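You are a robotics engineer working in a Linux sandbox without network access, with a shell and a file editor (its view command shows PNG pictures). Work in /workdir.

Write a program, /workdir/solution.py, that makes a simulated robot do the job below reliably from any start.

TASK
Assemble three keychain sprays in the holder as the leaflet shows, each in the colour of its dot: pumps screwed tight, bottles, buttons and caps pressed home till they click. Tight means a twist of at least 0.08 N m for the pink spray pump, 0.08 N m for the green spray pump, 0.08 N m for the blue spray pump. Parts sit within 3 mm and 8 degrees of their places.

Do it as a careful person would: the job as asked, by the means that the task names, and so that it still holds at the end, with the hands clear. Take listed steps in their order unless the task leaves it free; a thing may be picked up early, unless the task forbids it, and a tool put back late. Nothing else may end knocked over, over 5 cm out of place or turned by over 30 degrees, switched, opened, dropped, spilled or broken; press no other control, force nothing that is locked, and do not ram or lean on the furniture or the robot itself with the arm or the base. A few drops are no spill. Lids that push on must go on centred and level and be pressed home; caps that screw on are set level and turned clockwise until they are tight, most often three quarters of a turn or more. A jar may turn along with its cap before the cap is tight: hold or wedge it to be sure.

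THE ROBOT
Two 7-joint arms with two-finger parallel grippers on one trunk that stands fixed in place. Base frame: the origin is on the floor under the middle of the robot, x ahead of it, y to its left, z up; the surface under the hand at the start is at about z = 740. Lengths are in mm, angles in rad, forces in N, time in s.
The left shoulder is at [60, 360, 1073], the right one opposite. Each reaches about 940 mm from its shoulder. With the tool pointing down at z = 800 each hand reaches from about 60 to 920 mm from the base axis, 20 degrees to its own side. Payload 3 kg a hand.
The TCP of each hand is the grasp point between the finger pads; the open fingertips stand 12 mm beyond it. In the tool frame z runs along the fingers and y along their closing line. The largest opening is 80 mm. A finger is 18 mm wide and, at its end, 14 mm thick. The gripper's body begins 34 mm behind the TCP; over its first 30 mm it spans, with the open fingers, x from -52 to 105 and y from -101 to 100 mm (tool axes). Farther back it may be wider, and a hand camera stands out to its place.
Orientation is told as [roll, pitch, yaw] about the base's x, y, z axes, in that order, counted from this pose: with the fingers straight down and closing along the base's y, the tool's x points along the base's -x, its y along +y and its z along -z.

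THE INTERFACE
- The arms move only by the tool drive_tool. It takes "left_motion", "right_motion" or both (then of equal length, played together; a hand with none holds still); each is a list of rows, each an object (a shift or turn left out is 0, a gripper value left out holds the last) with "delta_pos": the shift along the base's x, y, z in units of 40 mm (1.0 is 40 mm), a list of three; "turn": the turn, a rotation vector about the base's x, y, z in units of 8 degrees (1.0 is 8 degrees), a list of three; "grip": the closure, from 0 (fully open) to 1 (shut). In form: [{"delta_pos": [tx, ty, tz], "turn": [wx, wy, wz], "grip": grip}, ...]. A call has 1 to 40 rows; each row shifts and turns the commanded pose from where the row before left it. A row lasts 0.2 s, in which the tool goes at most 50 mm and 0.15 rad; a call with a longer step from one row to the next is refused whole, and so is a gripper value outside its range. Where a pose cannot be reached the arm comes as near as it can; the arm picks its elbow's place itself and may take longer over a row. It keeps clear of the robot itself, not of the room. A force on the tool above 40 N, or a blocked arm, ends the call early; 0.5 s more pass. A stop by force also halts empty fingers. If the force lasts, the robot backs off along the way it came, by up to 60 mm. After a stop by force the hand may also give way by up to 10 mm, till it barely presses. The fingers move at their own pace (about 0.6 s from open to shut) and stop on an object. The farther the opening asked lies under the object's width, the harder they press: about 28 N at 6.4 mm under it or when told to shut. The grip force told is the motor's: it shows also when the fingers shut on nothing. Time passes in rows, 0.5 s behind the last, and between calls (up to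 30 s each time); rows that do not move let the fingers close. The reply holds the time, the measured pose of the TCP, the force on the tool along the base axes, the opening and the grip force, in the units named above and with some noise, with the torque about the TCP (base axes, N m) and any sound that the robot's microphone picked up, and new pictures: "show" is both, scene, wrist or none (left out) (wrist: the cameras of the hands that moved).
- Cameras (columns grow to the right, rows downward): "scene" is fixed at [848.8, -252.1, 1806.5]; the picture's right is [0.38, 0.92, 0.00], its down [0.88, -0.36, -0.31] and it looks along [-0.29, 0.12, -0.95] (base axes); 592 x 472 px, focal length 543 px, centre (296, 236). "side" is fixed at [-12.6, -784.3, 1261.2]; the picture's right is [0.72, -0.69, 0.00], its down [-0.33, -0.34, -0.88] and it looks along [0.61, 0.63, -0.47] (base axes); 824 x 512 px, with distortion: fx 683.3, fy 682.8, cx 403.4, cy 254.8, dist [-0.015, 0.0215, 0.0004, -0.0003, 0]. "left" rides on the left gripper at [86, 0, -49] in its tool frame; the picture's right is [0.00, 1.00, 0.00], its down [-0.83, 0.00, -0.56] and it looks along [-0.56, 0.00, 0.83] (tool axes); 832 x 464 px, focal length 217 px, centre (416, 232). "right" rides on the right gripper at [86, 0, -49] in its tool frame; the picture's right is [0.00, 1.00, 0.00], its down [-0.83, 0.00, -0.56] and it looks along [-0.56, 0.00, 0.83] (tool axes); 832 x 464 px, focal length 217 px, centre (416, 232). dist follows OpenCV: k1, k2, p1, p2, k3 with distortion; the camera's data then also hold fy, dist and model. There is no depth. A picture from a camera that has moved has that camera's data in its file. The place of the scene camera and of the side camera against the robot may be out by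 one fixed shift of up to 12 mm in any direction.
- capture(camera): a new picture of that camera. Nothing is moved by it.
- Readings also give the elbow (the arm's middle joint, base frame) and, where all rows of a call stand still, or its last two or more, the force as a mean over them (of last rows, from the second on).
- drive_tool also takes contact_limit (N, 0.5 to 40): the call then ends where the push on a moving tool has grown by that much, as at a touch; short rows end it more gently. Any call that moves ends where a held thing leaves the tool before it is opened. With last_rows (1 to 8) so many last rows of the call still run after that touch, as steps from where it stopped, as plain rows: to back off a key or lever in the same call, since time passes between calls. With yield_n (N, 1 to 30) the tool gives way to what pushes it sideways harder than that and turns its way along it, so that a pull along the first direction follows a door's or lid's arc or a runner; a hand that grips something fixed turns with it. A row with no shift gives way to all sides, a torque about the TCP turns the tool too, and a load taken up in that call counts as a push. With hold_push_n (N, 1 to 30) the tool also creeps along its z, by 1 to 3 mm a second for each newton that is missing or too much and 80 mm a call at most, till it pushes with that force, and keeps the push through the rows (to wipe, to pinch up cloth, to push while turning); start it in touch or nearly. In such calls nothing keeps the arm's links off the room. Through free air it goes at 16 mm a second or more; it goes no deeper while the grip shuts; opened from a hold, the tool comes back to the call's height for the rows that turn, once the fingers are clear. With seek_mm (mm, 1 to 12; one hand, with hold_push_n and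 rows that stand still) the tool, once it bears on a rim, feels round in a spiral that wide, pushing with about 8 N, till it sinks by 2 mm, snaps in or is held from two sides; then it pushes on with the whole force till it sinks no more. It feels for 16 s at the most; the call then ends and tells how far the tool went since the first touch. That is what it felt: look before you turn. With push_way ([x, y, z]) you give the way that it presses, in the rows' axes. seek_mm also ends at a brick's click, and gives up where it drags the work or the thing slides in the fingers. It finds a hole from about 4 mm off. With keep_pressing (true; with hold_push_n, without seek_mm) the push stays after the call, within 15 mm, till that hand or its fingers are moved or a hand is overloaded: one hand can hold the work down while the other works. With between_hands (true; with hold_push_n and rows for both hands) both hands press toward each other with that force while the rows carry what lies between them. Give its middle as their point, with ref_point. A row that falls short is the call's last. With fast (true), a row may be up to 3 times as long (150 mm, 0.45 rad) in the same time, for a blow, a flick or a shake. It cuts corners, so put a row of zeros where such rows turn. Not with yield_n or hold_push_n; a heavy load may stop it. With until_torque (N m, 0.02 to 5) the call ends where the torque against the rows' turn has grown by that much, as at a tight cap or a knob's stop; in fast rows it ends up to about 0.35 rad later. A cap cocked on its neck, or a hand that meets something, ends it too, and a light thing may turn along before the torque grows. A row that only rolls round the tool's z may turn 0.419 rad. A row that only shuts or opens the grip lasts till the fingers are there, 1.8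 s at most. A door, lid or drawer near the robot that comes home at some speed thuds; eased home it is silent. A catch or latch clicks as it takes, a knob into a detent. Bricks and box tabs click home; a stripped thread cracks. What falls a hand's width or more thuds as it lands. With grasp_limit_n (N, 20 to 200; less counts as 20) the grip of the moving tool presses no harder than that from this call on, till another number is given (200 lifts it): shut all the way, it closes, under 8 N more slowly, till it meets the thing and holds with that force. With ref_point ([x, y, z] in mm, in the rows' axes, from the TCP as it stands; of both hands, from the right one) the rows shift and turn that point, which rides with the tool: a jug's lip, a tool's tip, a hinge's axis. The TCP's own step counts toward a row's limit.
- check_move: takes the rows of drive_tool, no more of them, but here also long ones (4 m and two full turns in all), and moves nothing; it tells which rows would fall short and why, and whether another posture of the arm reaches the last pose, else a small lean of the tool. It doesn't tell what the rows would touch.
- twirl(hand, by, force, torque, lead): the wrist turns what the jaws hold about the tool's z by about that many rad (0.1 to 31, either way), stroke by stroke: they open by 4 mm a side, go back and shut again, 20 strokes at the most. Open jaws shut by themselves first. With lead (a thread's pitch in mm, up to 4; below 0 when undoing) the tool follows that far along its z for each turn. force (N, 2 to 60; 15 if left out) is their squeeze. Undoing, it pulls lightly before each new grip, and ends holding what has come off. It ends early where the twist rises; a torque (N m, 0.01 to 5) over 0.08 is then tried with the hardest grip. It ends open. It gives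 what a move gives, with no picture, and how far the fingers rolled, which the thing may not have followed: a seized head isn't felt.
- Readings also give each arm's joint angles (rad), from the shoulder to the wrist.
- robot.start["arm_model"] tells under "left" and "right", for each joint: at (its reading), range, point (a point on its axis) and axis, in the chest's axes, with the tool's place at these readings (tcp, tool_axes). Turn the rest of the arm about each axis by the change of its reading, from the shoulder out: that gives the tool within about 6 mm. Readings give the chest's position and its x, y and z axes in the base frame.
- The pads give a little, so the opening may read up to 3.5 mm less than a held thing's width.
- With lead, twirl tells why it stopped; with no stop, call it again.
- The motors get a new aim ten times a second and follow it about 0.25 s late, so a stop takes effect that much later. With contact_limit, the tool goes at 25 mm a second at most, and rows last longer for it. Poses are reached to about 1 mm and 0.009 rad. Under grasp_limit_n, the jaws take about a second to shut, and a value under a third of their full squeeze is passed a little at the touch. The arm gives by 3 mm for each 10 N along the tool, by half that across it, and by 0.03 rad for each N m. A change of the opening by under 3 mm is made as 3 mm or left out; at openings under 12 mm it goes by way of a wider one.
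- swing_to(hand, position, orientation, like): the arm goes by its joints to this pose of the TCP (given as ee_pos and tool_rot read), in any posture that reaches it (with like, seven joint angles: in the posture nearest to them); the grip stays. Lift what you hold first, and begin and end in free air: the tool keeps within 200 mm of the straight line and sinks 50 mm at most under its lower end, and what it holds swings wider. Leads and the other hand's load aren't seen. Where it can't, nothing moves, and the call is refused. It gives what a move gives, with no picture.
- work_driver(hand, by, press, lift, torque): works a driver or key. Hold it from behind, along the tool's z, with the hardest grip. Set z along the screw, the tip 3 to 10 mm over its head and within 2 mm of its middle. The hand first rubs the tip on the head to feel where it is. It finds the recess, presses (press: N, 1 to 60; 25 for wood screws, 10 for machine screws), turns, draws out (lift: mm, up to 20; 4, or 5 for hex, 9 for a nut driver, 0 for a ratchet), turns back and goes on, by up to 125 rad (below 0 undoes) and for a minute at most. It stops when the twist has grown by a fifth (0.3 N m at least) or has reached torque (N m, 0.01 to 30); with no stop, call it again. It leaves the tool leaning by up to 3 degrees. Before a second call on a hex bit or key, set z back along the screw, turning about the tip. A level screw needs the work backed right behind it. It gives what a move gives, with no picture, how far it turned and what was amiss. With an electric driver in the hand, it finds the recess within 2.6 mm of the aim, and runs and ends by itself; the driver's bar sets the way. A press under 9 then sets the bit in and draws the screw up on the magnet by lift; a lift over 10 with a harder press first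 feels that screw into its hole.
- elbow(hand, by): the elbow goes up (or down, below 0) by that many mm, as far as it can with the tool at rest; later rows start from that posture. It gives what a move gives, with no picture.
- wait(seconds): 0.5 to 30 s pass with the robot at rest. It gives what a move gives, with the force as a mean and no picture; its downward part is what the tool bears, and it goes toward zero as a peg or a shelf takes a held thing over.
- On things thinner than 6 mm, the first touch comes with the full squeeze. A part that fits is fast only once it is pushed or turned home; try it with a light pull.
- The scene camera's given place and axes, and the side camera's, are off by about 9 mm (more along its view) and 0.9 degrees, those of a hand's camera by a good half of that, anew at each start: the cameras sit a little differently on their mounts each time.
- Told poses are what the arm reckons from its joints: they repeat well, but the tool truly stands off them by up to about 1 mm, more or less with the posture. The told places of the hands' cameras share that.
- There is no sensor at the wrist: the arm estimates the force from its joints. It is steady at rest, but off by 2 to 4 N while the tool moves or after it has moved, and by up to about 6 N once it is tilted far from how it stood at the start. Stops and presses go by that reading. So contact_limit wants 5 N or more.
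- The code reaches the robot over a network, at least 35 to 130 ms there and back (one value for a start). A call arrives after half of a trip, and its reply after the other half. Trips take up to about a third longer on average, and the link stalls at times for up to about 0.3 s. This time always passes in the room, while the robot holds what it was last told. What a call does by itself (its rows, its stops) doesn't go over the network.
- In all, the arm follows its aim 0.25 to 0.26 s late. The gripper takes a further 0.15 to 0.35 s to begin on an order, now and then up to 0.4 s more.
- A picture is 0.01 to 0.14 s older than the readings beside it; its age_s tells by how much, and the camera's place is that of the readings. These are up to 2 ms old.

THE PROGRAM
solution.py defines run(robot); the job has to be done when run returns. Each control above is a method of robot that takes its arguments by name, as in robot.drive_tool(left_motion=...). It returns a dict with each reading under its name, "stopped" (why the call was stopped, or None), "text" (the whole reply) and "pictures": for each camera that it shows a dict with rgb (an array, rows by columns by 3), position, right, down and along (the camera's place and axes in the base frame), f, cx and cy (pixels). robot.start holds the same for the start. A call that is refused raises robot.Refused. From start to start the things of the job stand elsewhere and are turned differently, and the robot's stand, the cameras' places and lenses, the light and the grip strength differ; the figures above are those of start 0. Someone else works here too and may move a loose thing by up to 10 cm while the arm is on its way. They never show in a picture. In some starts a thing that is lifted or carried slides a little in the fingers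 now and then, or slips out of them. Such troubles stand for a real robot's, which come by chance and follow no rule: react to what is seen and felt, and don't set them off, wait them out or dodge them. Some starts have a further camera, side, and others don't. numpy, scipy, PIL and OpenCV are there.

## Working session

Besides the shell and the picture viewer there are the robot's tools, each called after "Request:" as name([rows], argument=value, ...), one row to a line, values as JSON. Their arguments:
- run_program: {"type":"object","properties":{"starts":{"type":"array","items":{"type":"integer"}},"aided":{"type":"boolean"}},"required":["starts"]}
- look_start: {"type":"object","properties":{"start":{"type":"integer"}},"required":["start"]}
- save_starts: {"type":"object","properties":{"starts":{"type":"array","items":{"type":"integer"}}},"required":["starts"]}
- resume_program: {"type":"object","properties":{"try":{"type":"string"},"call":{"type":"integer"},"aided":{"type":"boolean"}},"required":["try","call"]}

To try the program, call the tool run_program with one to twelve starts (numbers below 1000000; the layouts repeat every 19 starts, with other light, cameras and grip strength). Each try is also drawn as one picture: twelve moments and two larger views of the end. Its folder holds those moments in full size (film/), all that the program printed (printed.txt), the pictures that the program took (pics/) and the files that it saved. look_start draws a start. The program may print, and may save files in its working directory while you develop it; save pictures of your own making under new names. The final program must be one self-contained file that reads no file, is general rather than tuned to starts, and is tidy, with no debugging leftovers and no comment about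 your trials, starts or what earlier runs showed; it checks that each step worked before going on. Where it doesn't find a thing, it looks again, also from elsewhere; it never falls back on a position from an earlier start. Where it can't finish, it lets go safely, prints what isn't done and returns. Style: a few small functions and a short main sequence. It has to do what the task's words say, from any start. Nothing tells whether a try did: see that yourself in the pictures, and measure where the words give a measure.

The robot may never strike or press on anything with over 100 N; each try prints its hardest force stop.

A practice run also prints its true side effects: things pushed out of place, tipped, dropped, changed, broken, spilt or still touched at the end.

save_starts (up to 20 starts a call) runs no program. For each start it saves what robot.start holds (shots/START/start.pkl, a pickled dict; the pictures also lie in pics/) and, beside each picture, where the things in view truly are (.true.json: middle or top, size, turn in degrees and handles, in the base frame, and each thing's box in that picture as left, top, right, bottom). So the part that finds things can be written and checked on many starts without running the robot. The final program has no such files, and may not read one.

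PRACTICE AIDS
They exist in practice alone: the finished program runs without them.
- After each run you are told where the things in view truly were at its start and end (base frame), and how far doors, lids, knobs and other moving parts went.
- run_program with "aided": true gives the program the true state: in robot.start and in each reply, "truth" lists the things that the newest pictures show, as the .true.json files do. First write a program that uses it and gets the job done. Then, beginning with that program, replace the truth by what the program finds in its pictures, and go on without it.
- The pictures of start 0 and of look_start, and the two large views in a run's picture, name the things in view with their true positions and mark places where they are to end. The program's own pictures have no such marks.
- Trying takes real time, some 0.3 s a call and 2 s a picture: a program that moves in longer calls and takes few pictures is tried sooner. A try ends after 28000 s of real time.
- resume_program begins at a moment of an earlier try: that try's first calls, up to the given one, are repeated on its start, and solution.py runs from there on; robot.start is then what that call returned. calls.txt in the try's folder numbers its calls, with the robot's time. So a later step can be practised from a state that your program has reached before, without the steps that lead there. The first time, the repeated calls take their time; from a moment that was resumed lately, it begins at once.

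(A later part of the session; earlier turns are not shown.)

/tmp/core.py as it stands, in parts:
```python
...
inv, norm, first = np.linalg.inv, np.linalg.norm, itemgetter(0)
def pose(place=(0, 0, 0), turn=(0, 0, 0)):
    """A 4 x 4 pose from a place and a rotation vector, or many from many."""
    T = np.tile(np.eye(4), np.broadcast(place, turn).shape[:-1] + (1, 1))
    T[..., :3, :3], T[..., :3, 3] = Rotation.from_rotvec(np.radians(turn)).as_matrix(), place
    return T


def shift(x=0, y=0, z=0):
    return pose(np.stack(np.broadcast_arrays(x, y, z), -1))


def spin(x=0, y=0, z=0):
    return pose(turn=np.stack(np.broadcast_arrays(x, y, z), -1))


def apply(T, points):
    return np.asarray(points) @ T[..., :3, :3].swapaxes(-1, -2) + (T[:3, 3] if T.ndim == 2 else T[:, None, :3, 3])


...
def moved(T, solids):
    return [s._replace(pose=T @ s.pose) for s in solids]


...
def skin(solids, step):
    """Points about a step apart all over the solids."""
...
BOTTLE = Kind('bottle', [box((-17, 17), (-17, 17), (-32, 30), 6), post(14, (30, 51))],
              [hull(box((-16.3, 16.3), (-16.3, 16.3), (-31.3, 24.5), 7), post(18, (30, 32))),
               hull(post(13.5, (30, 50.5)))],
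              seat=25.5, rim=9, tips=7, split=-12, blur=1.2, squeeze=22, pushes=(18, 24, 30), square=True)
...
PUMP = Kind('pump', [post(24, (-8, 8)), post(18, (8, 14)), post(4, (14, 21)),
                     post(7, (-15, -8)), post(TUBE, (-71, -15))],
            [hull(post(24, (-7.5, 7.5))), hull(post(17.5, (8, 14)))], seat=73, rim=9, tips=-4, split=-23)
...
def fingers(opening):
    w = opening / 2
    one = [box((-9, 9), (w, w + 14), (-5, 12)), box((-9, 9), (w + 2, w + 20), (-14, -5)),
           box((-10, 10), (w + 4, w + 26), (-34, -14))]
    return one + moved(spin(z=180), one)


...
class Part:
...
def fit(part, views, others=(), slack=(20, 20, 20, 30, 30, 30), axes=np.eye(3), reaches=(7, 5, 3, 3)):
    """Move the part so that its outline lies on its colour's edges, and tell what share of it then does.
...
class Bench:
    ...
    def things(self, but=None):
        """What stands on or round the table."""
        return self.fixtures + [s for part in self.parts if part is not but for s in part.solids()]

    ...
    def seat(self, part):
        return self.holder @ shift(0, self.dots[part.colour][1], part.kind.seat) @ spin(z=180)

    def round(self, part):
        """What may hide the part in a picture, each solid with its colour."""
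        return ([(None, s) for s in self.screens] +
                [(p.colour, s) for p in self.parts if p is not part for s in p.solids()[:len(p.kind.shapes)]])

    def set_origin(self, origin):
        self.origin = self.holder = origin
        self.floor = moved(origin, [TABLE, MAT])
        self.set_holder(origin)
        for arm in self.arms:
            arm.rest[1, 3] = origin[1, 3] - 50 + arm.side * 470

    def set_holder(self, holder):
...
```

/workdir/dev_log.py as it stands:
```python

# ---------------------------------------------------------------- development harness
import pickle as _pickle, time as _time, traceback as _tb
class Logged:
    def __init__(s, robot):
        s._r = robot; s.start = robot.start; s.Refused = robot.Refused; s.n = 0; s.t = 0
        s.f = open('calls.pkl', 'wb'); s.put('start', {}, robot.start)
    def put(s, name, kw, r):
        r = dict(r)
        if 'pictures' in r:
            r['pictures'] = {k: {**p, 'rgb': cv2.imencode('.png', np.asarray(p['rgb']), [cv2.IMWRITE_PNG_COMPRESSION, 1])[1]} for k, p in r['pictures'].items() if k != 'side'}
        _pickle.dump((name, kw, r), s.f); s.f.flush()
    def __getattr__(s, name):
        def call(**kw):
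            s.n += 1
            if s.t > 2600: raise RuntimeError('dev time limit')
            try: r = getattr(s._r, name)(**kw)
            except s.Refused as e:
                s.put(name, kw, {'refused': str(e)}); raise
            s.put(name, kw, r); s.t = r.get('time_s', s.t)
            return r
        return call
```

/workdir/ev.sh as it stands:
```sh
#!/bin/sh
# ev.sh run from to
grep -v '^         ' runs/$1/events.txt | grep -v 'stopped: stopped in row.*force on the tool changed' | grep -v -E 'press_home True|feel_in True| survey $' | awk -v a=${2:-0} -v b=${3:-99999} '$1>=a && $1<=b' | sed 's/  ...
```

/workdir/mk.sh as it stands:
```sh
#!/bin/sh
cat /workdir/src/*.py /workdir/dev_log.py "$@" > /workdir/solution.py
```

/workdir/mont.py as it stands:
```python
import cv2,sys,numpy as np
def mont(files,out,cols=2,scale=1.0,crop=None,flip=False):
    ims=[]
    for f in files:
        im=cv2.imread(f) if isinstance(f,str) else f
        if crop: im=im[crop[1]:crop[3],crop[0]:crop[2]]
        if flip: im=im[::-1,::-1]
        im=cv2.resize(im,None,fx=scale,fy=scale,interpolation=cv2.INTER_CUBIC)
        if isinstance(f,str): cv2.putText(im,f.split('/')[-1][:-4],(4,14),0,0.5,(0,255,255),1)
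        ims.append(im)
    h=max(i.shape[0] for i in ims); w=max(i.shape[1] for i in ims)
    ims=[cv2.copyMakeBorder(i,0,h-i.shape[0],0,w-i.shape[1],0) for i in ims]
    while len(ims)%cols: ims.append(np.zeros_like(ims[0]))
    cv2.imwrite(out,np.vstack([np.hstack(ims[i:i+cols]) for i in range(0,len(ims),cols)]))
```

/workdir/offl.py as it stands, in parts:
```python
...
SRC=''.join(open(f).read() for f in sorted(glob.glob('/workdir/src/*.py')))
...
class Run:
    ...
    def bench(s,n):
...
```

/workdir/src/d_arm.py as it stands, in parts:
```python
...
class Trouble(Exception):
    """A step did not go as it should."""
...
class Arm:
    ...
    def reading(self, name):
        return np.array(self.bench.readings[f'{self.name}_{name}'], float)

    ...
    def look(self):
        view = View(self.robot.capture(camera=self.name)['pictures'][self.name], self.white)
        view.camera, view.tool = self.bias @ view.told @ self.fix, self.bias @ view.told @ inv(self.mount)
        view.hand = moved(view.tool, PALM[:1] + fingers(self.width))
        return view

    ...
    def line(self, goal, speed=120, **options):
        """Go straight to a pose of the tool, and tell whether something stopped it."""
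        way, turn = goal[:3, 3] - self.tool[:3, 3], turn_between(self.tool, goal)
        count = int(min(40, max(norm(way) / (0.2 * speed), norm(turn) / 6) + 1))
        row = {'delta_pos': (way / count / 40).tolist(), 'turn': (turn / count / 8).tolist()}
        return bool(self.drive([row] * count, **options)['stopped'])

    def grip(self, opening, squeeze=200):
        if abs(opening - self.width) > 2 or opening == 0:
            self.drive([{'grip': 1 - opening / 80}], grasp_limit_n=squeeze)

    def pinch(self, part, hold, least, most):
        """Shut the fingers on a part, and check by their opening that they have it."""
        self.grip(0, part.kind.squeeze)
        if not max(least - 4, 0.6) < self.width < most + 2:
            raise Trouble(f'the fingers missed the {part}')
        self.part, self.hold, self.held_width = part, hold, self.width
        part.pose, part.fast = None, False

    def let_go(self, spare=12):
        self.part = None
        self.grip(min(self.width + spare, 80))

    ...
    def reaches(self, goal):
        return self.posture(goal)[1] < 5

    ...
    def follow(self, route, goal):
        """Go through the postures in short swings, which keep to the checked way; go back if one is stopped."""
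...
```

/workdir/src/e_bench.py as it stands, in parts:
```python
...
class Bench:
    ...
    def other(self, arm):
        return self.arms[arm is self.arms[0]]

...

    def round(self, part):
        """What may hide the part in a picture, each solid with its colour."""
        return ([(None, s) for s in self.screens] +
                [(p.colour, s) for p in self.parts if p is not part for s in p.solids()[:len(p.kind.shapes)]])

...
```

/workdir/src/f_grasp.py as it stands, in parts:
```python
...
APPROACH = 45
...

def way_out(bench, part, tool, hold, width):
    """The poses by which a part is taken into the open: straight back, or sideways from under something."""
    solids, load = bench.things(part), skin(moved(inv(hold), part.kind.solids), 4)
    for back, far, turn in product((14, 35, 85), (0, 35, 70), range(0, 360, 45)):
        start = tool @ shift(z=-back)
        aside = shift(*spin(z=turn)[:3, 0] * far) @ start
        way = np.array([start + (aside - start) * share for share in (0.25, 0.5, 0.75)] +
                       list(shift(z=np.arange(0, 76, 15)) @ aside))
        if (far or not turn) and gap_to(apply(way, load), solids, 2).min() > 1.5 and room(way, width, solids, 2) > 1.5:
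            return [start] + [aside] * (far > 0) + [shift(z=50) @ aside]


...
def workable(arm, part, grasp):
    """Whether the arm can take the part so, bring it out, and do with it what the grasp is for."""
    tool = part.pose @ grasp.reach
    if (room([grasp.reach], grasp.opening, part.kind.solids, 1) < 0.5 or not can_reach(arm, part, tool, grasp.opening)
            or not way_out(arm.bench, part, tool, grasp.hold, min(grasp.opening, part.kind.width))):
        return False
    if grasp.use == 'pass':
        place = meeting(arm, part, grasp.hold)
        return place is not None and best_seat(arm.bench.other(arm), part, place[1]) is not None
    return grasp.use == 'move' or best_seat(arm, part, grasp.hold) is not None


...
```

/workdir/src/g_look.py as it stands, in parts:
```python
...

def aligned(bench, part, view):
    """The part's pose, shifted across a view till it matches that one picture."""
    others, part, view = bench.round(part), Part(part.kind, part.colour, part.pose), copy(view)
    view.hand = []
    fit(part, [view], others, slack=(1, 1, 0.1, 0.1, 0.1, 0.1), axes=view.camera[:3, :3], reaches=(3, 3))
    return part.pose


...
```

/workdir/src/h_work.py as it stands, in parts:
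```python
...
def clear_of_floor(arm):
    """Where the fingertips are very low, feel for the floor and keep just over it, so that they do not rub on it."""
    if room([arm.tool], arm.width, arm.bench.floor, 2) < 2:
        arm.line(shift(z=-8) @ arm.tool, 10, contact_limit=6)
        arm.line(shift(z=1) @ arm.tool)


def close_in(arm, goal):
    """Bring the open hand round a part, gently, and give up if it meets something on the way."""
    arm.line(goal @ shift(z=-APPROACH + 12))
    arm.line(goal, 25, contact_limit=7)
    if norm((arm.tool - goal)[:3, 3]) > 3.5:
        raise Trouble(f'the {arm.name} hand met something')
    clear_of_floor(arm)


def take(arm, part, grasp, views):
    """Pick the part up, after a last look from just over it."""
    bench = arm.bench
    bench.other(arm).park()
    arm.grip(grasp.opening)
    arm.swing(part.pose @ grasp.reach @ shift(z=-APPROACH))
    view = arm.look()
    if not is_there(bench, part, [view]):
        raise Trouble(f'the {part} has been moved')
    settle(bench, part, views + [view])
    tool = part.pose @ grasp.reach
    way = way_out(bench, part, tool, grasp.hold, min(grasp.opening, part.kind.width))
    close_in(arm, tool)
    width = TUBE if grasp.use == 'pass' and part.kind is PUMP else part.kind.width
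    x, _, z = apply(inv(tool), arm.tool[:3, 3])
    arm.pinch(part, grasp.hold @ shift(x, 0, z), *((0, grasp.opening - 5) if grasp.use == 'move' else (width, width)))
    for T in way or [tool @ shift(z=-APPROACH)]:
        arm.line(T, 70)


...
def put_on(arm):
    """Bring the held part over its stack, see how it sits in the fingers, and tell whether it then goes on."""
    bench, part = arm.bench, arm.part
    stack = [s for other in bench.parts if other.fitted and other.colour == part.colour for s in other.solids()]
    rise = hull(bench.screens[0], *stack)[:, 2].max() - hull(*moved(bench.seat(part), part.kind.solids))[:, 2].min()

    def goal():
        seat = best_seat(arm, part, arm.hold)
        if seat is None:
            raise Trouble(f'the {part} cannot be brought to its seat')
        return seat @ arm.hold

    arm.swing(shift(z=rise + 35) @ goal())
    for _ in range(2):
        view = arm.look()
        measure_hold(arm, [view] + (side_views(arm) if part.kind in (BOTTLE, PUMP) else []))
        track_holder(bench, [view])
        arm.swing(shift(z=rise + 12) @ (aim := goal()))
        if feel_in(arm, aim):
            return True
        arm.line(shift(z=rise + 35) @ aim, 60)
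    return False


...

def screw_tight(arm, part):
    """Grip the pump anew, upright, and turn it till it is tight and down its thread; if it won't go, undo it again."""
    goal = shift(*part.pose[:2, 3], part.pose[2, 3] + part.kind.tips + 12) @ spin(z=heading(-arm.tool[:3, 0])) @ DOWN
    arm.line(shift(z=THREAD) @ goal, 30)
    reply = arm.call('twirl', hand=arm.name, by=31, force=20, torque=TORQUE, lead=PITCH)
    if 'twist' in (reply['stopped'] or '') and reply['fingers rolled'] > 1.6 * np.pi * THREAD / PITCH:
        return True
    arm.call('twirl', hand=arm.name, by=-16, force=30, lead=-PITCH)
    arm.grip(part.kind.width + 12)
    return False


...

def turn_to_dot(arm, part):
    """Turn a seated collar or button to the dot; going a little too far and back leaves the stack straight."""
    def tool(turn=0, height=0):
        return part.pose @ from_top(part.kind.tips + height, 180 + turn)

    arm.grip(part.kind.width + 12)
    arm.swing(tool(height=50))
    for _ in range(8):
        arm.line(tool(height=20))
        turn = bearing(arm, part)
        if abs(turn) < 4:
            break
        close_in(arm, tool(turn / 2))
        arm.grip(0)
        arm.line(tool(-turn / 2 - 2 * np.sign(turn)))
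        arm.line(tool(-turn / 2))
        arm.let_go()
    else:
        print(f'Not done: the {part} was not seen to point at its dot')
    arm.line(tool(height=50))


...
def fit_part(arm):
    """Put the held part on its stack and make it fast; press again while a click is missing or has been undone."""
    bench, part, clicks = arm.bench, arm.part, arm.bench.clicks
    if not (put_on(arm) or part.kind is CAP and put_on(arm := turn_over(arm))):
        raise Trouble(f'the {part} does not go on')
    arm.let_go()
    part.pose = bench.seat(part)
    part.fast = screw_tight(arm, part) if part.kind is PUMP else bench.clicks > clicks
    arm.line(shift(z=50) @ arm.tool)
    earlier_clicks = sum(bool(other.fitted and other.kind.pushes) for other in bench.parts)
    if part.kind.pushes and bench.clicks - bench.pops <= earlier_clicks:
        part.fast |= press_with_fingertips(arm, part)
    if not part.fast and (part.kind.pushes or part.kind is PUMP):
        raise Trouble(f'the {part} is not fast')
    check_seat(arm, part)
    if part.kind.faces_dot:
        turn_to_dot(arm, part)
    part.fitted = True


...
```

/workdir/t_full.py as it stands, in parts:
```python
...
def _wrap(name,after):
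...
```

View /tmp/v.png

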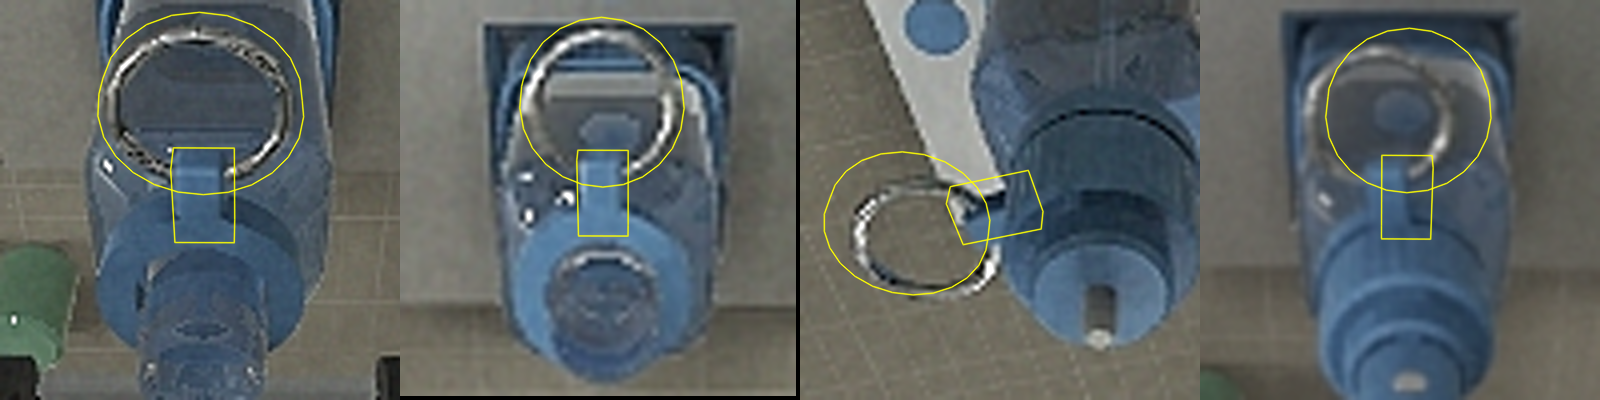

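```bash
cd /workdir && cp -r src src_018 && python - <<'E'
import re
def sub(f,a,b):
    s=open(f).read(); assert s.count(a)==1,(f,a,s.count(a)); open(f,'w').write(s.replace(a,b))
sub('src/d_arm.py','''        """Shut the fingers on a part, and check by their opening that they have it."""
        self.grip(0, part.kind.squeeze)
        if not max(least - 4, 0.6) < self.width < most + 2:
            raise''','''        """Shut the fingers on a part, and open them again unless their opening tells that they have it."""
        opening = self.width
        self.grip(0, part.kind.squeeze)
        if not max(least - 4, 0.6) < self.width < most + 2:
            self.grip(opening)
            raise''')
sub('src/d_arm.py','''    def grip(self, opening, squeeze=200):''','''    def creep(self, goal):
        """Go gently to a pose, and tell whether the hand got there without meeting anything."""
        self.line(goal, 25, contact_limit=7)
        return norm((self.tool - goal)[:3, 3]) < 3.5

    def grip(self, opening, squeeze=200):''')
sub('src/h_work.py','''    arm.line(goal, 25, contact_limit=7)
    if norm((arm.tool - goal)[:3, 3]) > 3.5:
        raise Trouble(f'the {arm.name} hand met something')
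    clear_of_floor(arm)
''','''    if not arm.creep(goal):
        raise Trouble(f'the {arm.name} hand met something')
    clear_of_floor(arm)


def bring_out(arm, way):
    """Carry the part just taken into the open; if it catches on something or the arm falls short, put it back."""
    way, part = [arm.tool] + way, arm.part
    arm.line(way[1], 70)
    for done, T in enumerate(way[2:], 2):
        if not arm.creep(T):
            for back in way[:done][::-1]:
                arm.creep(back)
            arm.let_go()
            raise Trouble(f'the {part} could not be brought out')
''')
sub('src/h_work.py','''    way = way_out(bench, part, tool, grasp.hold, min(grasp.opening, part.kind.width))
''','''    way = way_out(arm, part, tool, grasp)
''')
sub('src/h_work.py','''    for T in way or [tool @ shift(z=-APPROACH)]:
        arm.line(T, 70)
''','''    bring_out(arm, way or [tool @ shift(z=-14), tool @ shift(z=-APPROACH)])
''')
sub('src/f_grasp.py','''def way_out(bench, part, tool, hold, width):
    """The poses by which a part is taken into the open: straight back, or sideways from under something."""
    solids, load = bench.things(part), skin(moved(inv(hold), part.kind.solids), 4)
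''','''def way_out(arm, part, tool, grasp):
    """The poses by which a part is taken into the open: straight back, or sideways from under something."""
    solids, load = arm.bench.things(part), skin(moved(inv(grasp.hold), part.kind.solids), 4)
    width = min(grasp.opening, part.kind.width)
''')
sub('src/f_grasp.py','''            return [start] + [aside] * (far > 0) + [shift(z=50) @ aside]
''','''            if arm.reaches(aside) and arm.reaches(shift(z=50) @ aside):
                return [start] + [aside] * (far > 0) + [shift(z=50) @ aside]
''')
sub('src/f_grasp.py','''not way_out(arm.bench, part, tool, grasp.hold, min(grasp.opening, part.kind.width))):''','''not way_out(arm, part, tool, grasp)):''')
sub('src/g_look.py','''def aligned(bench''','''def clings(arm, part):
    """Whether a seated bottle fails to show midway between the open fingers."""
    found = Part(part.kind, part.colour, part.pose)
    share = fit(found, [arm.look()], arm.bench.round(part), slack=(1, 1, 0.5, 3, 3, 1))
    return share < 0.3 or abs(apply(inv(arm.tool) @ found.pose, part.kind.solids[1].pose[:3, 3])[1]) > 3.5


def aligned(bench''')
sub('src/h_work.py','''def screw_tight(arm, part):''','''def peel_off(arm, part):
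    """A bottle's wall may cling to an open pad, which would lift it; rolling the hand both ways frees it."""
    here = shift(z=2) @ arm.tool
    for roll in (15, 18, 20):
        if not clings(arm, part):
            break
        arm.follow([arm.reading('joint angles')], here)
        for turn in (roll, -roll, 0):
            arm.line(here @ spin(z=turn))


def screw_tight(arm, part):''')
sub('src/h_work.py','''    part.pose = bench.seat(part)
    part.fast = screw''','''    part.pose = bench.seat(part)
    if part.kind is BOTTLE:
        peel_off(arm, part)
    part.fast = screw''')
E
python lint.py; cat >> t_full.py <<'E'
_wrap('clings',lambda r,arm,p:f'{p} {r}')
E
cat > mkres.py <<'E'
"""mkres.py RUN n code : solution.py that resumes after Logged call n with the bench of the last look <= n; prints the call number to give"""
from offl import *
import base64
R=Run(sys.argv[1]); n=int(sys.argv[2]); m=max(k for k in R.L if k<=n); l=R.L[m]
st={k:v for k,v in R.C[0][2].items() if k not in('truth','text')}
st['pictures']={k:{a:b for a,b in p.items() if a!='rgb'} for k,p in st['pictures'].items()}
last={}
for c in R.C[:n+1]: last.update({k:v for k,v in c[2].items() if k not in('pictures','truth','refused')})
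arms={a:[(x['fix'],x['bias'],x['white']) for x in R.L.values() if x['arm']==a and x['white'] is not None][0] for a in('left','right')}
def plain(x):
    if isinstance(x,np.ndarray): return ('A',x.tolist())
    if isinstance(x,np.generic): return x.item()
    if isinstance(x,dict): return {k:plain(v) for k,v in x.items()}
    if isinstance(x,(list,tuple)): return [plain(v) for v in x]
    return x
S=plain(dict(st=st,last=last,arms=arms,l={k:l[k] for k in('holds','poses','holder','origin','dots')}))
open('solution.py','w').write(SRC+open('dev_log.py').read()+open('t_full.py').read()+f'''
def _un(x):
    if isinstance(x,tuple): return np.array(x[1])
    if isinstance(x,dict): return {{k:_un(v) for k,v in x.items()}}
    if isinstance(x,list): return [_un(v) for v in x]
    return x
_S=_un({S!r})
_Bench=Bench; _job=_run
def _run(robot):
    global Bench
    robot.start=_S['st']; bench=b=_Bench(robot); b.readings.update(_S['last']); l=_S['l']
    b.set_origin(l['origin']); b.set_holder(l['holder']); b.dots=l['dots']; P={{str(p):p for p in b.parts}}; b.surveys=1
    for p in b.parts: p.pose,p.fitted=l['poses'][str(p)]; p.fast=p.fitted; b.clicks+=bool(p.fitted and p.kind.pushes)
    for a in b.arms:
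        a.fix,a.bias,a.white=_S['arms'][a.name]; a.part=P.get(l['holds'][a.name][0]); a.hold=l['holds'][a.name][1]; a.held_width=a.width
    L,R=b.arms; Bench=lambda robot:b; job=lambda:_job(robot)
'''+''.join('    '+x+'\n' for x in sys.argv[3].split('\n')))
print('call',n-sum('refused' in c[2] for c in R.C[:n+1]),'look',m,l['tags'][:3],l['part'],l['arm'])
E
export OMP_NUM_THREADS=1 OPENBLAS_NUM_THREADS=1; python mkres.py 018_start108 544 "P['blue pump'].fitted=True; a=L if L.tool[2,3]<1000 else R
turn_to_dot(a,P['blue collar'])
r=a.call('wait',seconds=0.5); a.look(); a.park()"
```

```text
long calibrate 25
long loose_options 33
unused run 1745
1754 lines; 0 over 120
call 544 look 544 ['check_seat', 'fit_part', 'w'] blue pump left
```

Request:
resume_program(try="018_start108", call=544, aided=true)

```text
start 108: the program ran to its end; ended at 987 s after 16 calls; force stops 0; side effects: none; picture: runs/023_start108/film.png
truly, at the start (base frame, mm): pink bottle bumper middle [622.0, 389.0, 759.0], turned -158.0 degrees; pink key ring collar middle [443.0, 351.0, 762.0], turned -180.0 degrees; green bottle bumper middle [583.0, 276.0, 759.0], turned 15.0 degrees; green key ring collar middle [443.0, 211.0, 762.0], turned -180.0 degrees; blue bottle bumper middle [642.0, 115.0, 759.0], turned -13.0 degrees; blue key ring collar middle [443.0, 281.0, 762.0], turned -180.0 degrees; pink mini bottle middle [658.0, 23.0, 765.0], turned 22.0 degrees; pink spray pump middle [387.0, -152.0, 760.0], turned 151.0 degrees; pink spray button middle [585.0, -198.0, 754.0], turned 144.0 degrees; pink dust cap middle [493.0, -304.0, 760.0], turned -19.0 degrees; green mini bottle middle [368.0, 316.0, 764.0], turned -180.0 degrees; green spray pump middle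 [394.0, -398.0, 760.0], turned -167.0 degrees; green spray button middle [565.0, -367.0, 754.0], turned -95.0 degrees; green dust cap middle [625.0, -123.0, 760.0], turned 151.0 degrees; blue mini bottle middle [511.0, 224.0, 765.0], turned -102.0 degrees; blue spray pump middle [521.0, -388.0, 760.0], turned -140.0 degrees
truly, at the end (base frame, mm): pink bottle bumper middle [541.0, 87.0, 769.0], turned -89.0 degrees; pink key ring collar middle [529.0, 85.0, 830.0], turned -179.0 degrees; green bottle bumper middle [541.0, 6.0, 769.0], turned 1.0 degrees; green key ring collar middle [528.0, 6.0, 829.0], turned -179.0 degrees; blue bottle bumper middle [541.0, -73.0, 769.0], turned 0.0 degrees; blue key ring collar middle [529.0, -73.0, 830.0], turned 180.0 degrees; pink mini bottle middle [541.0, 87.0, 802.0], turned 91.0 degrees; pink spray pump middle [541.0, 87.0, 814.0], turned -91.0 degrees; pink spray button middle [585.0, -198.0, 754.0], turned 144.0 degrees; pink dust cap middle [493.0, -304.0, 760.0], turned -19.0 degrees; green mini bottle middle [541.0, 6.0, 802.0], turned -179.0 degrees; green spray pump middle [541.0, 6.0, 814.0], turned -105.0 degrees; green spray button middle [565.0, -367.0, 754.0], turned -95.0 degrees; green dust cap middle [625.0, -123.0, 760.0], turned 151.0 degrees; blue mini bottle middle [541.0, -73.0, 802.0], turned 180.0 degrees; blue spray pump middle [541.0, -73.0, 814.0], turned 8.0 degrees
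calls 16 t 987.1
```

```bash
cd /workdir && export OMP_NUM_THREADS=1 OPENBLAS_NUM_THREADS=1; d=$(ls runs | tail -1); cat runs/$d/events.txt | cut -c1-140; python cl.py $d 1 24 "blue collar"
```

```text
   3    973 bearing blue collar 8.0 err [-1.5 2.1 -0.0] tilt 0/0 yaw -180/-172.0 
  11    981 bearing blue collar -2.0 err [-1.5 -0.9 -0.0] tilt 0/0 yaw -180/180.0 
1 swing l to [539 -74 889] [0 0 0] -> [539.2 -74.8 888.4] [0 0 0] F[1 -0 -1] w37.1 T[529 -76 830] t0 y-172.0
2 drive l 2r [0.1 0.4 -29.7] -> [539.3 -73.9 858.2] [0 0 0] F[-0 1 0] w37.1 T[529 -76 830] t0 y-172.0
3 capture left
4 drive l 1r [-0 -0.5 13.5] -> [539 -74.4 872.6] [0 -0 4] F[-2 0 -0] w37.1 T[529 -76 830] t0 y-172.0
5 drive l 7r [0.3 0 -33.9] contact=7 -> [539.4 -74.8 838.5] [0 0 4] F[0 1 -1] w37.1 T[529 -76 830] t0 y-172.0
6 drive l 1r grip 0 grasp_l=200 -> [539.4 -74.9 838.5] [0 0 4] F[-0 1 -0] w24.8 T[529 -76 830] t1 y-172.0
7 drive l 2r [-0.1 0.5 0.2] -> [539.2 -74.1 838.8] [-0 0 -6] F[-0 -1 -0] w24.8 T[528 -73 830] t1 y178.0
8 drive l 1r [0.1 -0.3 -0.1] -> [539.1 -74.4 838.9] [0 -0 -4] F[-1 -0 0] w24.8 T[528 -73 830] t2 y179.0
9 drive l 1r grip 37 grasp_l=200 -> [539 -74.4 838.9] [0 -0 -4] F[-1 0 0] w36.7 T[529 -73 830] t0 y180.0
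10 drive l 1r [0.3 0 19.8] -> [539.4 -74.4 857.6] [-0 0 0] F[0 1 -1] w36.7 T[529 -73 830] t0 y180.0
11 capture left
12 drive l 2r [-0.1 0 31.1] -> [539 -73.8 889.8] [-0 0 0] F[0 0 0] w36.7 T[529 -73 830] t0 y180.0
13 wait r -> [400.3 -513.3 1039.8] [0 0 -0] F[1 -1 1] w79.9 T[529 -73 830] t0 y180.0
14 capture left
15 swing l to [550 222 1013] [-0 -0 -0] -> [549.9 222.3 1012.7] [-0 -0 -0] F[1 2 -1] w36.7 T[529 -73 830] t0 y180.0
16 swing l to [399 426 1040] [0 -0 0] -> [399.1 425.9 1040 ] [0 0 0] F[-0 -0 -1] w36.7 T[529 -73 830] t0 y180.0Traceback (most recent call last):
  File "/workdir/cl.py", line 4, in <module>
    n,kw,r=C[i]
           ~^^^
IndexError: list index out of range
```

```bash
cd /workdir && export OMP_NUM_THREADS=1 OPENBLAS_NUM_THREADS=1; python cl.py 023_start108 4 10 "blue pump" | sed 's/.*->//' ; python cl.py 023_start108 4 10 "blue mini" | sed 's/.*->//'; ./ev.sh 018_start103 0 2000 | grep -B3 -A4 -E "40 N|TROUBLE" | uniq | head -40
```

```text
 [539 -74.4 872.6] [0 -0 4] F[-2 0 -0] w37.1 T[541 -73 814] t0 y9.0
 [539.4 -74.8 838.5] [0 0 4] F[0 1 -1] w37.1 T[541 -73 814] t0 y9.0
 [539.4 -74.9 838.5] [0 0 4] F[-0 1 -0] w24.8 T[541 -74 815] t0 y9.0
 [539.2 -74.1 838.8] [-0 0 -6] F[-0 -1 -0] w24.8 T[541 -74 815] t0 y7.0
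 [539.1 -74.4 838.9] [0 -0 -4] F[-1 -0 0] w24.8 T[541 -74 815] t1 y8.0
 [539 -74.4 838.9] [0 -0 -4] F[-1 0 0] w36.7 T[541 -73 814] t0 y8.0
 [539.4 -74.4 857.6] [-0 0 0] F[0 1 -1] w36.7 T[541 -73 814] t0 y8.0
 [539 -74.4 872.6] [0 -0 4] F[-2 0 -0] w37.1 T[541 -73 802] t0 y-179.0
 [539.4 -74.8 838.5] [0 0 4] F[0 1 -1] w37.1 T[541 -73 802] t0 y-179.0
 [539.4 -74.9 838.5] [0 0 4] F[-0 1 -0] w24.8 T[541 -74 802] t0 y-180.0
 [539.2 -74.1 838.8] [-0 0 -6] F[-0 -1 -0] w24.8 T[541 -74 802] t0 y178.0
 [539.1 -74.4 838.9] [0 -0 -4] F[-1 -0 0] w24.8 T[541 -74 803] t1 y180.0
 [539 -74.4 838.9] [0 -0 -4] F[-1 0 0] w36.7 T[541 -73 802] t0 y180.0
 [539.4 -74.4 857.6] [-0 0 0] F[0 1 -1] w36.7 T[541 -73 802] t0 y180.0
```

```bash
cd /workdir && export OMP_NUM_THREADS=1 OPENBLAS_NUM_THREADS=1; python - <<'E'
def sub(f,a,b):
    s=open(f).read(); assert s.count(a)==1,(f,a,s.count(a)); open(f,'w').write(s.replace(a,b))
sub('src/e_bench.py','''    def round(self, part):''','''    def under(self, part):
        """The parts of its colour that are fitted, from the lowest up."""
        return [other for other in self.parts if other.fitted and other.colour == part.colour]

    def round(self, part):''')
sub('src/h_work.py','''    stack = [s for other in bench.parts if other.fitted and other.colour == part.colour for s in other.solids()]
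''','''    stack = [s for other in bench.under(part) for s in other.solids()]
''')
sub('src/h_work.py','''        turn_to_dot(arm, part)
    part.fitted = True''','''        turn_to_dot(arm, part)
    elif part.kind is PUMP:     # the screwing may have turned the collar
        turn_to_dot(arm, bench.under(part)[-1])
    part.fitted = True''')
E
cat > t56.py <<'E'
from offl import *
for d in sorted(glob.glob('runs/'+sys.argv[1]+'*')):
    C=load(d)
    for i,(n,kw,r) in enumerate(C):
        if 'refused' in r or n in('capture','start'): continue
        h=kw.get('hand') or ('left' if 'left_motion' in kw else 'right'); F=norm(r[h+'_contact_force'])
        hard=r['stopped'] and 'contact_limit' not in kw and n!='twirl' and 'seek_mm' not in kw
        if hard or (F>11 and 'hold_push_n' not in kw): print(d[5:],i,n,h,np.round(r[h+'_contact_force']),(r['stopped'] or '')[:90])
E
python t56.py 018
```

```text
018_start100 202 swing_to right [  3. -20.  15.] 
018_start104 718 drive_tool right [1. 1. 1.] stopped in row 3 (right hand): the held thing left the tool; the commanded pose is now the
018_start112 130 swing_to right [ -2.   3. -15.] 
018_start112 131 swing_to right [  2.  -4. -13.] 
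018_start112 132 swing_to right [  2.  -4. -12.] 
018_start112 133 swing_to right [-1.  1. -1.] stopped (right hand): the held thing left the tool; the commanded pose is now the measured
018_start112 187 drive_tool right [-2. -0.  0.] stopped in row 2 (right hand): the force on the tool passed its limit at 40 N (the reading
```

```bash
cd /workdir && export OMP_NUM_THREADS=1 OPENBLAS_NUM_THREADS=1; cat runs/018_start103/printed.txt | tail -5; python - <<'E'
from offl import *
C=load('runs/018_start103')
for i,(n,kw,r) in enumerate(C):
    if 'refused' not in r and r.get('stopped') and ('40 N' in r['stopped'] or 'limit' in r['stopped']): print(i,n,{k:v for k,v in kw.items() if 'motion' not in k},r['stopped'][:260])
for s in (101,):
    R=Run(f'018_start{s}'); last=None
    for n,l in R.L.items():
        if l['holder'] is None: continue
        h=l['holder'][:2,3]
        if last is not None and norm(h-last)>1.5: print(s,n,l['tags'][0],l['part'],h-last)
        last=h
E
```

```text
calls 762 t 1254.8
299 drive_tool {'hold_push_n': 8, 'seek_mm': 4} stopped in row 3 (right hand): the force on the tool passed its limit at 40 N (the readings are from after the stop); the commanded pose is now the measured one
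101 34 view_from green bottle [-1.21 -3.3 ]
101 160 view_from blue bumper [-8.91  2.78]
101 181 check_seat blue bumper [1.41 1.31]
```

```bash
cd /workdir && export OMP_NUM_THREADS=1 OPENBLAS_NUM_THREADS=1; ./ev.sh 018_start103 270 345 | uniq; python cl.py 018_start103 294 304; ./ev.sh 018_start101 25 165 | uniq
```

```text
 278 416 measure_hold blue bottle left slide 2.6 d(tool) [2.3 0.3 0.6] [-0.0 0.2 -0.0] 
 286 429 hand_over blue bottle to right w 33.0 
 295 441 measure_hold blue bottle right slide 1.4 d(tool) [-0.8 0.2 1.1] [0.0 0.1 0.0] 
 297 444 lower blue bottle over 16.3 F [-0.5 -0.1 0.9] 
 299 446 stopped: stopped in row 3 (right hand): the force on the tool passed its limit 
 303 462 lower blue bottle over 13.2 F [0.3 -0.4 1.4] 
 307 466 lower blue bottle over 13.7 F [-1.0 0.4 1.6] 
 311 470 lower blue bottle over 13.2 F [0.0 -1.2 0.9] 
 315 473 lower blue bottle over 13.2 F [-3.5 0.5 1.0] 
 318 476 lower blue bottle over 15.5 F [-1.7 0.2 2.6] 
 321 479 lower blue bottle over 18.4 F [-0.7 0.0 0.9] 
 321 479 feel_in False [1.0 3.6 18.4] 
 328 489 measure_hold blue bottle right slide 1.9 d(tool) [1.3 -0.2 0.6] [0.0 -0.6 0.0] 
 331 494 lower blue bottle over 0.5 F [-0.3 0.1 3.1] 
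 333 496 heard: snap
 333 498 press True F [-6.1 -2.8 21.0] z 809.1 
 336 501 fit_part DONE blue bottle 
 344 515 inspect pink collar left 
294 swing l to [532 214 991] [8 -14 -9] -> [531.5 214.5 990.7] [8 -14 -9] F[2 -2 -0] w80.0
295 swing l to [400 375 1040] [0 -0 0] -> [400.2 375.2 1040.5] [0 -0 0] F[1 -1 -1] w80.0
296 swing r to [641 -122 842] [-0 0 90] -> [641.1 -121.4 842.4] [0 -0 90] F[-1 1 0] w33.8
297 drive r 4r [-0.2 -0.5 -19.7] contact=6 -> [641.3 -122.1 827 ] [0 -0 90] F[-0 -0 1] w33.8 STOP
298 drive r 6r [0 0 0] hold_pu=8 -> [641.7 -121.7 826.5] [0 0 90] F[-1 -1 6] w33.7
299 drive r 3r [0 0 0] hold_pu=8 seek_mm=4 -> [642 -122.9 823.9] [0 -0 91] F[-2 -0 3] w33.8 STOP
300 drive r 1r [0 0 4] -> [642.7 -121.9 827.2] [1 -1 91] F[-4 1 1] w33.8
301 drive r 1r [-1.8 -1.7 0 ] -> [641.2 -124.2 827.4] [-1 0 90] F[-2 1 0] w33.8
302 drive r 1r [-0.3 0.6 -4.7] contact=6 -> [640.3 -122.8 823.9] [0 -0 90] F[-2 0 4] w33.8
303 drive r 10r [0.6 -0.8 -18.2] contact=6 -> [640.1 -122.8 823.9] [0 -0 90] F[0 -0 1] w33.8 STOP
304 drive r 1r [0 0 4] -> [640.3 -122.8 827.4] [0 0 90] F[-0 -0 1] w33.8
 38 66 inspect green bottle right 
 48 82 take green bottle right move cost 0.3 w 32.5 
 54 93 lower green bottle over 0.2 F [-1.5 1.2 5.6] 
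 56 95 set_down right 
 62 104 inspect pink pump right 
 73 120 take pink pump right move cost 1.3 w 23.1 
 78 129 lower pink pump over -0.9 F [-2.2 0.2 4.3] 
 80 131 set_down right 
 87 144 inspect blue cap right 
 97 160 take blue cap right move cost 0.8 w 21.0 
 104 170 lower blue cap over -0.9 F [0.9 0.1 4.9] 
 108 173 set_down right 
 115 183 inspect pink bumper right 
 115 183 orient pink bumper True views 2 
 123 194 take pink bumper right fit cost 0.4 w 38.5 
 125 196 measure_hold pink bumper right slide 1.3 d(tool) [0.0 0.0 0.0] [0.0 0.0 0.0] 
 128 200 lower pink bumper over -0.1 F [-0.1 -1.2 4.4] 
 131 202 fit_part DONE pink bumper 
 139 216 inspect green bumper left 
 139 216 orient green bumper True views 2 
 147 226 take green bumper left fit cost 0.2 w 38.5 
 149 229 measure_hold green bumper left slide 1.4 d(tool) [0.0 0.0 0.0] [0.0 0.0 0.0] 
 152 233 lower green bumper over 6.5 F [-0.3 0.8 0.1] 
 157 255 fit_part DONE green bumper 
 163 264 inspect blue bumper left 
 163 264 orient blue bumper True views 2 
```

```bash
cd /workdir && export OMP_NUM_THREADS=1 OPENBLAS_NUM_THREADS=1; cat t9.py | head -60; (timeout 400 python t9.py 36 > /tmp/a.txt 2>&1 & timeout 400 python t9.py 23 > /tmp/b.txt 2>&1; wait); tail -5 /tmp/a.txt /tmp/b.txt | cut -c1-300
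```

```text
# kinematic dry run of the whole job
import offl
from offl import *
from t5 import scene
from multiprocessing import Pool
import traceback
def one(s):
    out=[]; b=scene(s); f=b.robot; f.t=0
    def drive_tool(left_motion=None,right_motion=None,**k):
        arm=b.arms[left_motion is None]; rows=left_motion or right_motion; T=inv(arm.bias)@arm.tool; h=arm.name
        for r in rows:
            T=pose(T[:3,3]+40*np.array(r.get('delta_pos',(0,0,0))),8*np.array(r.get('turn',(0,0,0.))))@shift(*-T[:3,3])@T
            if 'grip' in r: f.st[h+'_grip_width']=80*(1-r['grip']); f.t+=.8
            f.t+=.2
        f.t+=.7
        q=arm.joints.solve(T,arm.reading('joint angles')[None])
        if len(q): f.st[h+'_joint angles']=q[0]
        else: out.append(f'   line IK fails {h} {arm.part} {arm.reading("joint angles")} '+' '.join(x.name for x in traceback.extract_stack()[-6:]))
        f.st.update({h+'_ee_pos':T[:3,3],h+'_tool_rot':Rotation.from_matrix((T@DOWN)[:3,:3]).as_euler('xyz'),'stopped':None})
        return dict(f.st)
    f.drive_tool=drive_tool
    class V: pass
    def look(arm):
        v=V(); v.eye=(arm.tool@arm.mount)[:3,3]; v.hand=[]; return v
    offl.Arm.look=look
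    def pinch(arm,part,hold,least,most):
        w=max(least,min(most,part.kind.width))-1
        f.st[arm.name+'_grip_width']=b.readings[arm.name+'_grip_width']=w
        arm.part,arm.hold,arm.held_width,part.pose=part,hold,w,None
    offl.Arm.pinch=pinch
    def lower(arm,goal,beyond=5): arm.line(goal,15); return 0
    offl.lower=lower; offl.locate=offl.orient=offl.is_there=offl.press=offl.screw_tight=offl.check_seat=lambda *a:True
    import itertools; _t=itertools.cycle([90,-30,0]); offl.bearing=lambda *a:next(_t); offl.clear_of_floor=lambda *a:0
    offl.settle=offl.measure_hold=offl.track_holder=lambda *a:0
    def press(arm,c,p): b.clicks+=bool(p); return True
    offl.press=press; _po=offl.put_on; flipped=set()
    def put_on(arm):
        r=_po(arm)
        if arm.part.kind is CAP and str(arm.part) not in flipped:
            flipped.add(str(arm.part)); arm.line(shift(z=60)@arm.tool); b.clicks-=1; return False
        return r
    offl.put_on=put_on
    seq=[]; SV=[]; _sv=offl.side_views
    def sv(arm):
        r=_sv(arm); SV.append(round(norm(r[0].eye-arm.tool[:3,3])) if r else None); return r
    offl.side_views=sv
    if not hasattr(offl,'_take'): offl._take=offl.take
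    def take(arm,part,g,v): seq.append(f'{part.colour[0]}{part.kind.name[:3]}:{arm.name[0]}{g.use[0]}'); offl._take(arm,part,g,v)
    offl.take=take
    t0=time.process_time(); cleared=set()
    try:
        while not all(p.fitted for p in b.parts): next_step(b)
        for a in b.arms: back_off(a)
    except Trouble as e: out.append('   TROUBLE '+str(e)+' @ '+' > '.join(x.name for x in traceback.extract_tb(e.__traceback__))+' '+str(seq[-1:]))
    except Exception: out.append(traceback.format_exc())
    F=[]
    for h,_,q,_,qo in f.log:
        a=b.arms[h=='right']; pa=a.joints.forward(np.array([q]))[1][0]; pb=b.other(a).joints.forward(np.array([qo]))[1][0]
        F.append(norm(np.linspace(pa[3],pa[5],12)[:,None]-np.linspace(pb[3],pb[5],12)[None],axis=2).min())
    out.append(f'   forearms {np.sort(F)[:10].round()} side {SV}')tail: option used in invalid context -- 5
```

```bash
cd /workdir && export OMP_NUM_THREADS=1 OPENBLAS_NUM_THREADS=1; sed -i 's/offl.clear_of_floor=lambda \*a:0/offl.clear_of_floor=offl.clings=lambda *a:0/' t9.py; tail -n 8 t9.py; timeout 500 python t9.py 36 23 2>&1 | tail -n 12 | cut -c1-400
```

```text
        a=b.arms[h=='right']; pa=a.joints.forward(np.array([q]))[1][0]; pb=b.other(a).joints.forward(np.array([qo]))[1][0]
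        F.append(norm(np.linspace(pa[3],pa[5],12)[:,None]-np.linspace(pb[3],pb[5],12)[None],axis=2).min())
    out.append(f'   forearms {np.sort(F)[:10].round()} side {SV}')
    return '\n'.join([f'--- L{s%19} cpu {time.process_time()-t0:.0f} sim {f.t:.0f} picks {len(seq)} '+' '.join(x for x in seq if x[-1]=='m')]+out)
if __name__=='__main__':
    S=[int(a) for a in sys.argv[1:]] or range(19,38)
    with Pool(2,maxtasksperchild=1) as P:
        for o in P.imap(one,S): print(o,flush=True)
--- L17 cpu 45 sim 1302 picks 22 pbum:lm bbot:lm bpum:rm gbut:rm
   forearms [256. 259. 282. 291. 295. 302. 304. 304. 304. 304.] side [269, 269, 268, 269, 270, 269]
--- L4 cpu 39 sim 1327 picks 22 pbum:lm bbum:lm bbot:lm bpum:lm
   forearms [214. 244. 245. 255. 270. 270. 276. 283. 283. 283.] side [268, 300, 268, 270, 270, 270]
```

```bash
cd /workdir && ./mk.sh t_full.py && python -c "import ast;ast.parse(open('solution.py').read())"
```

```text
(no output)
```

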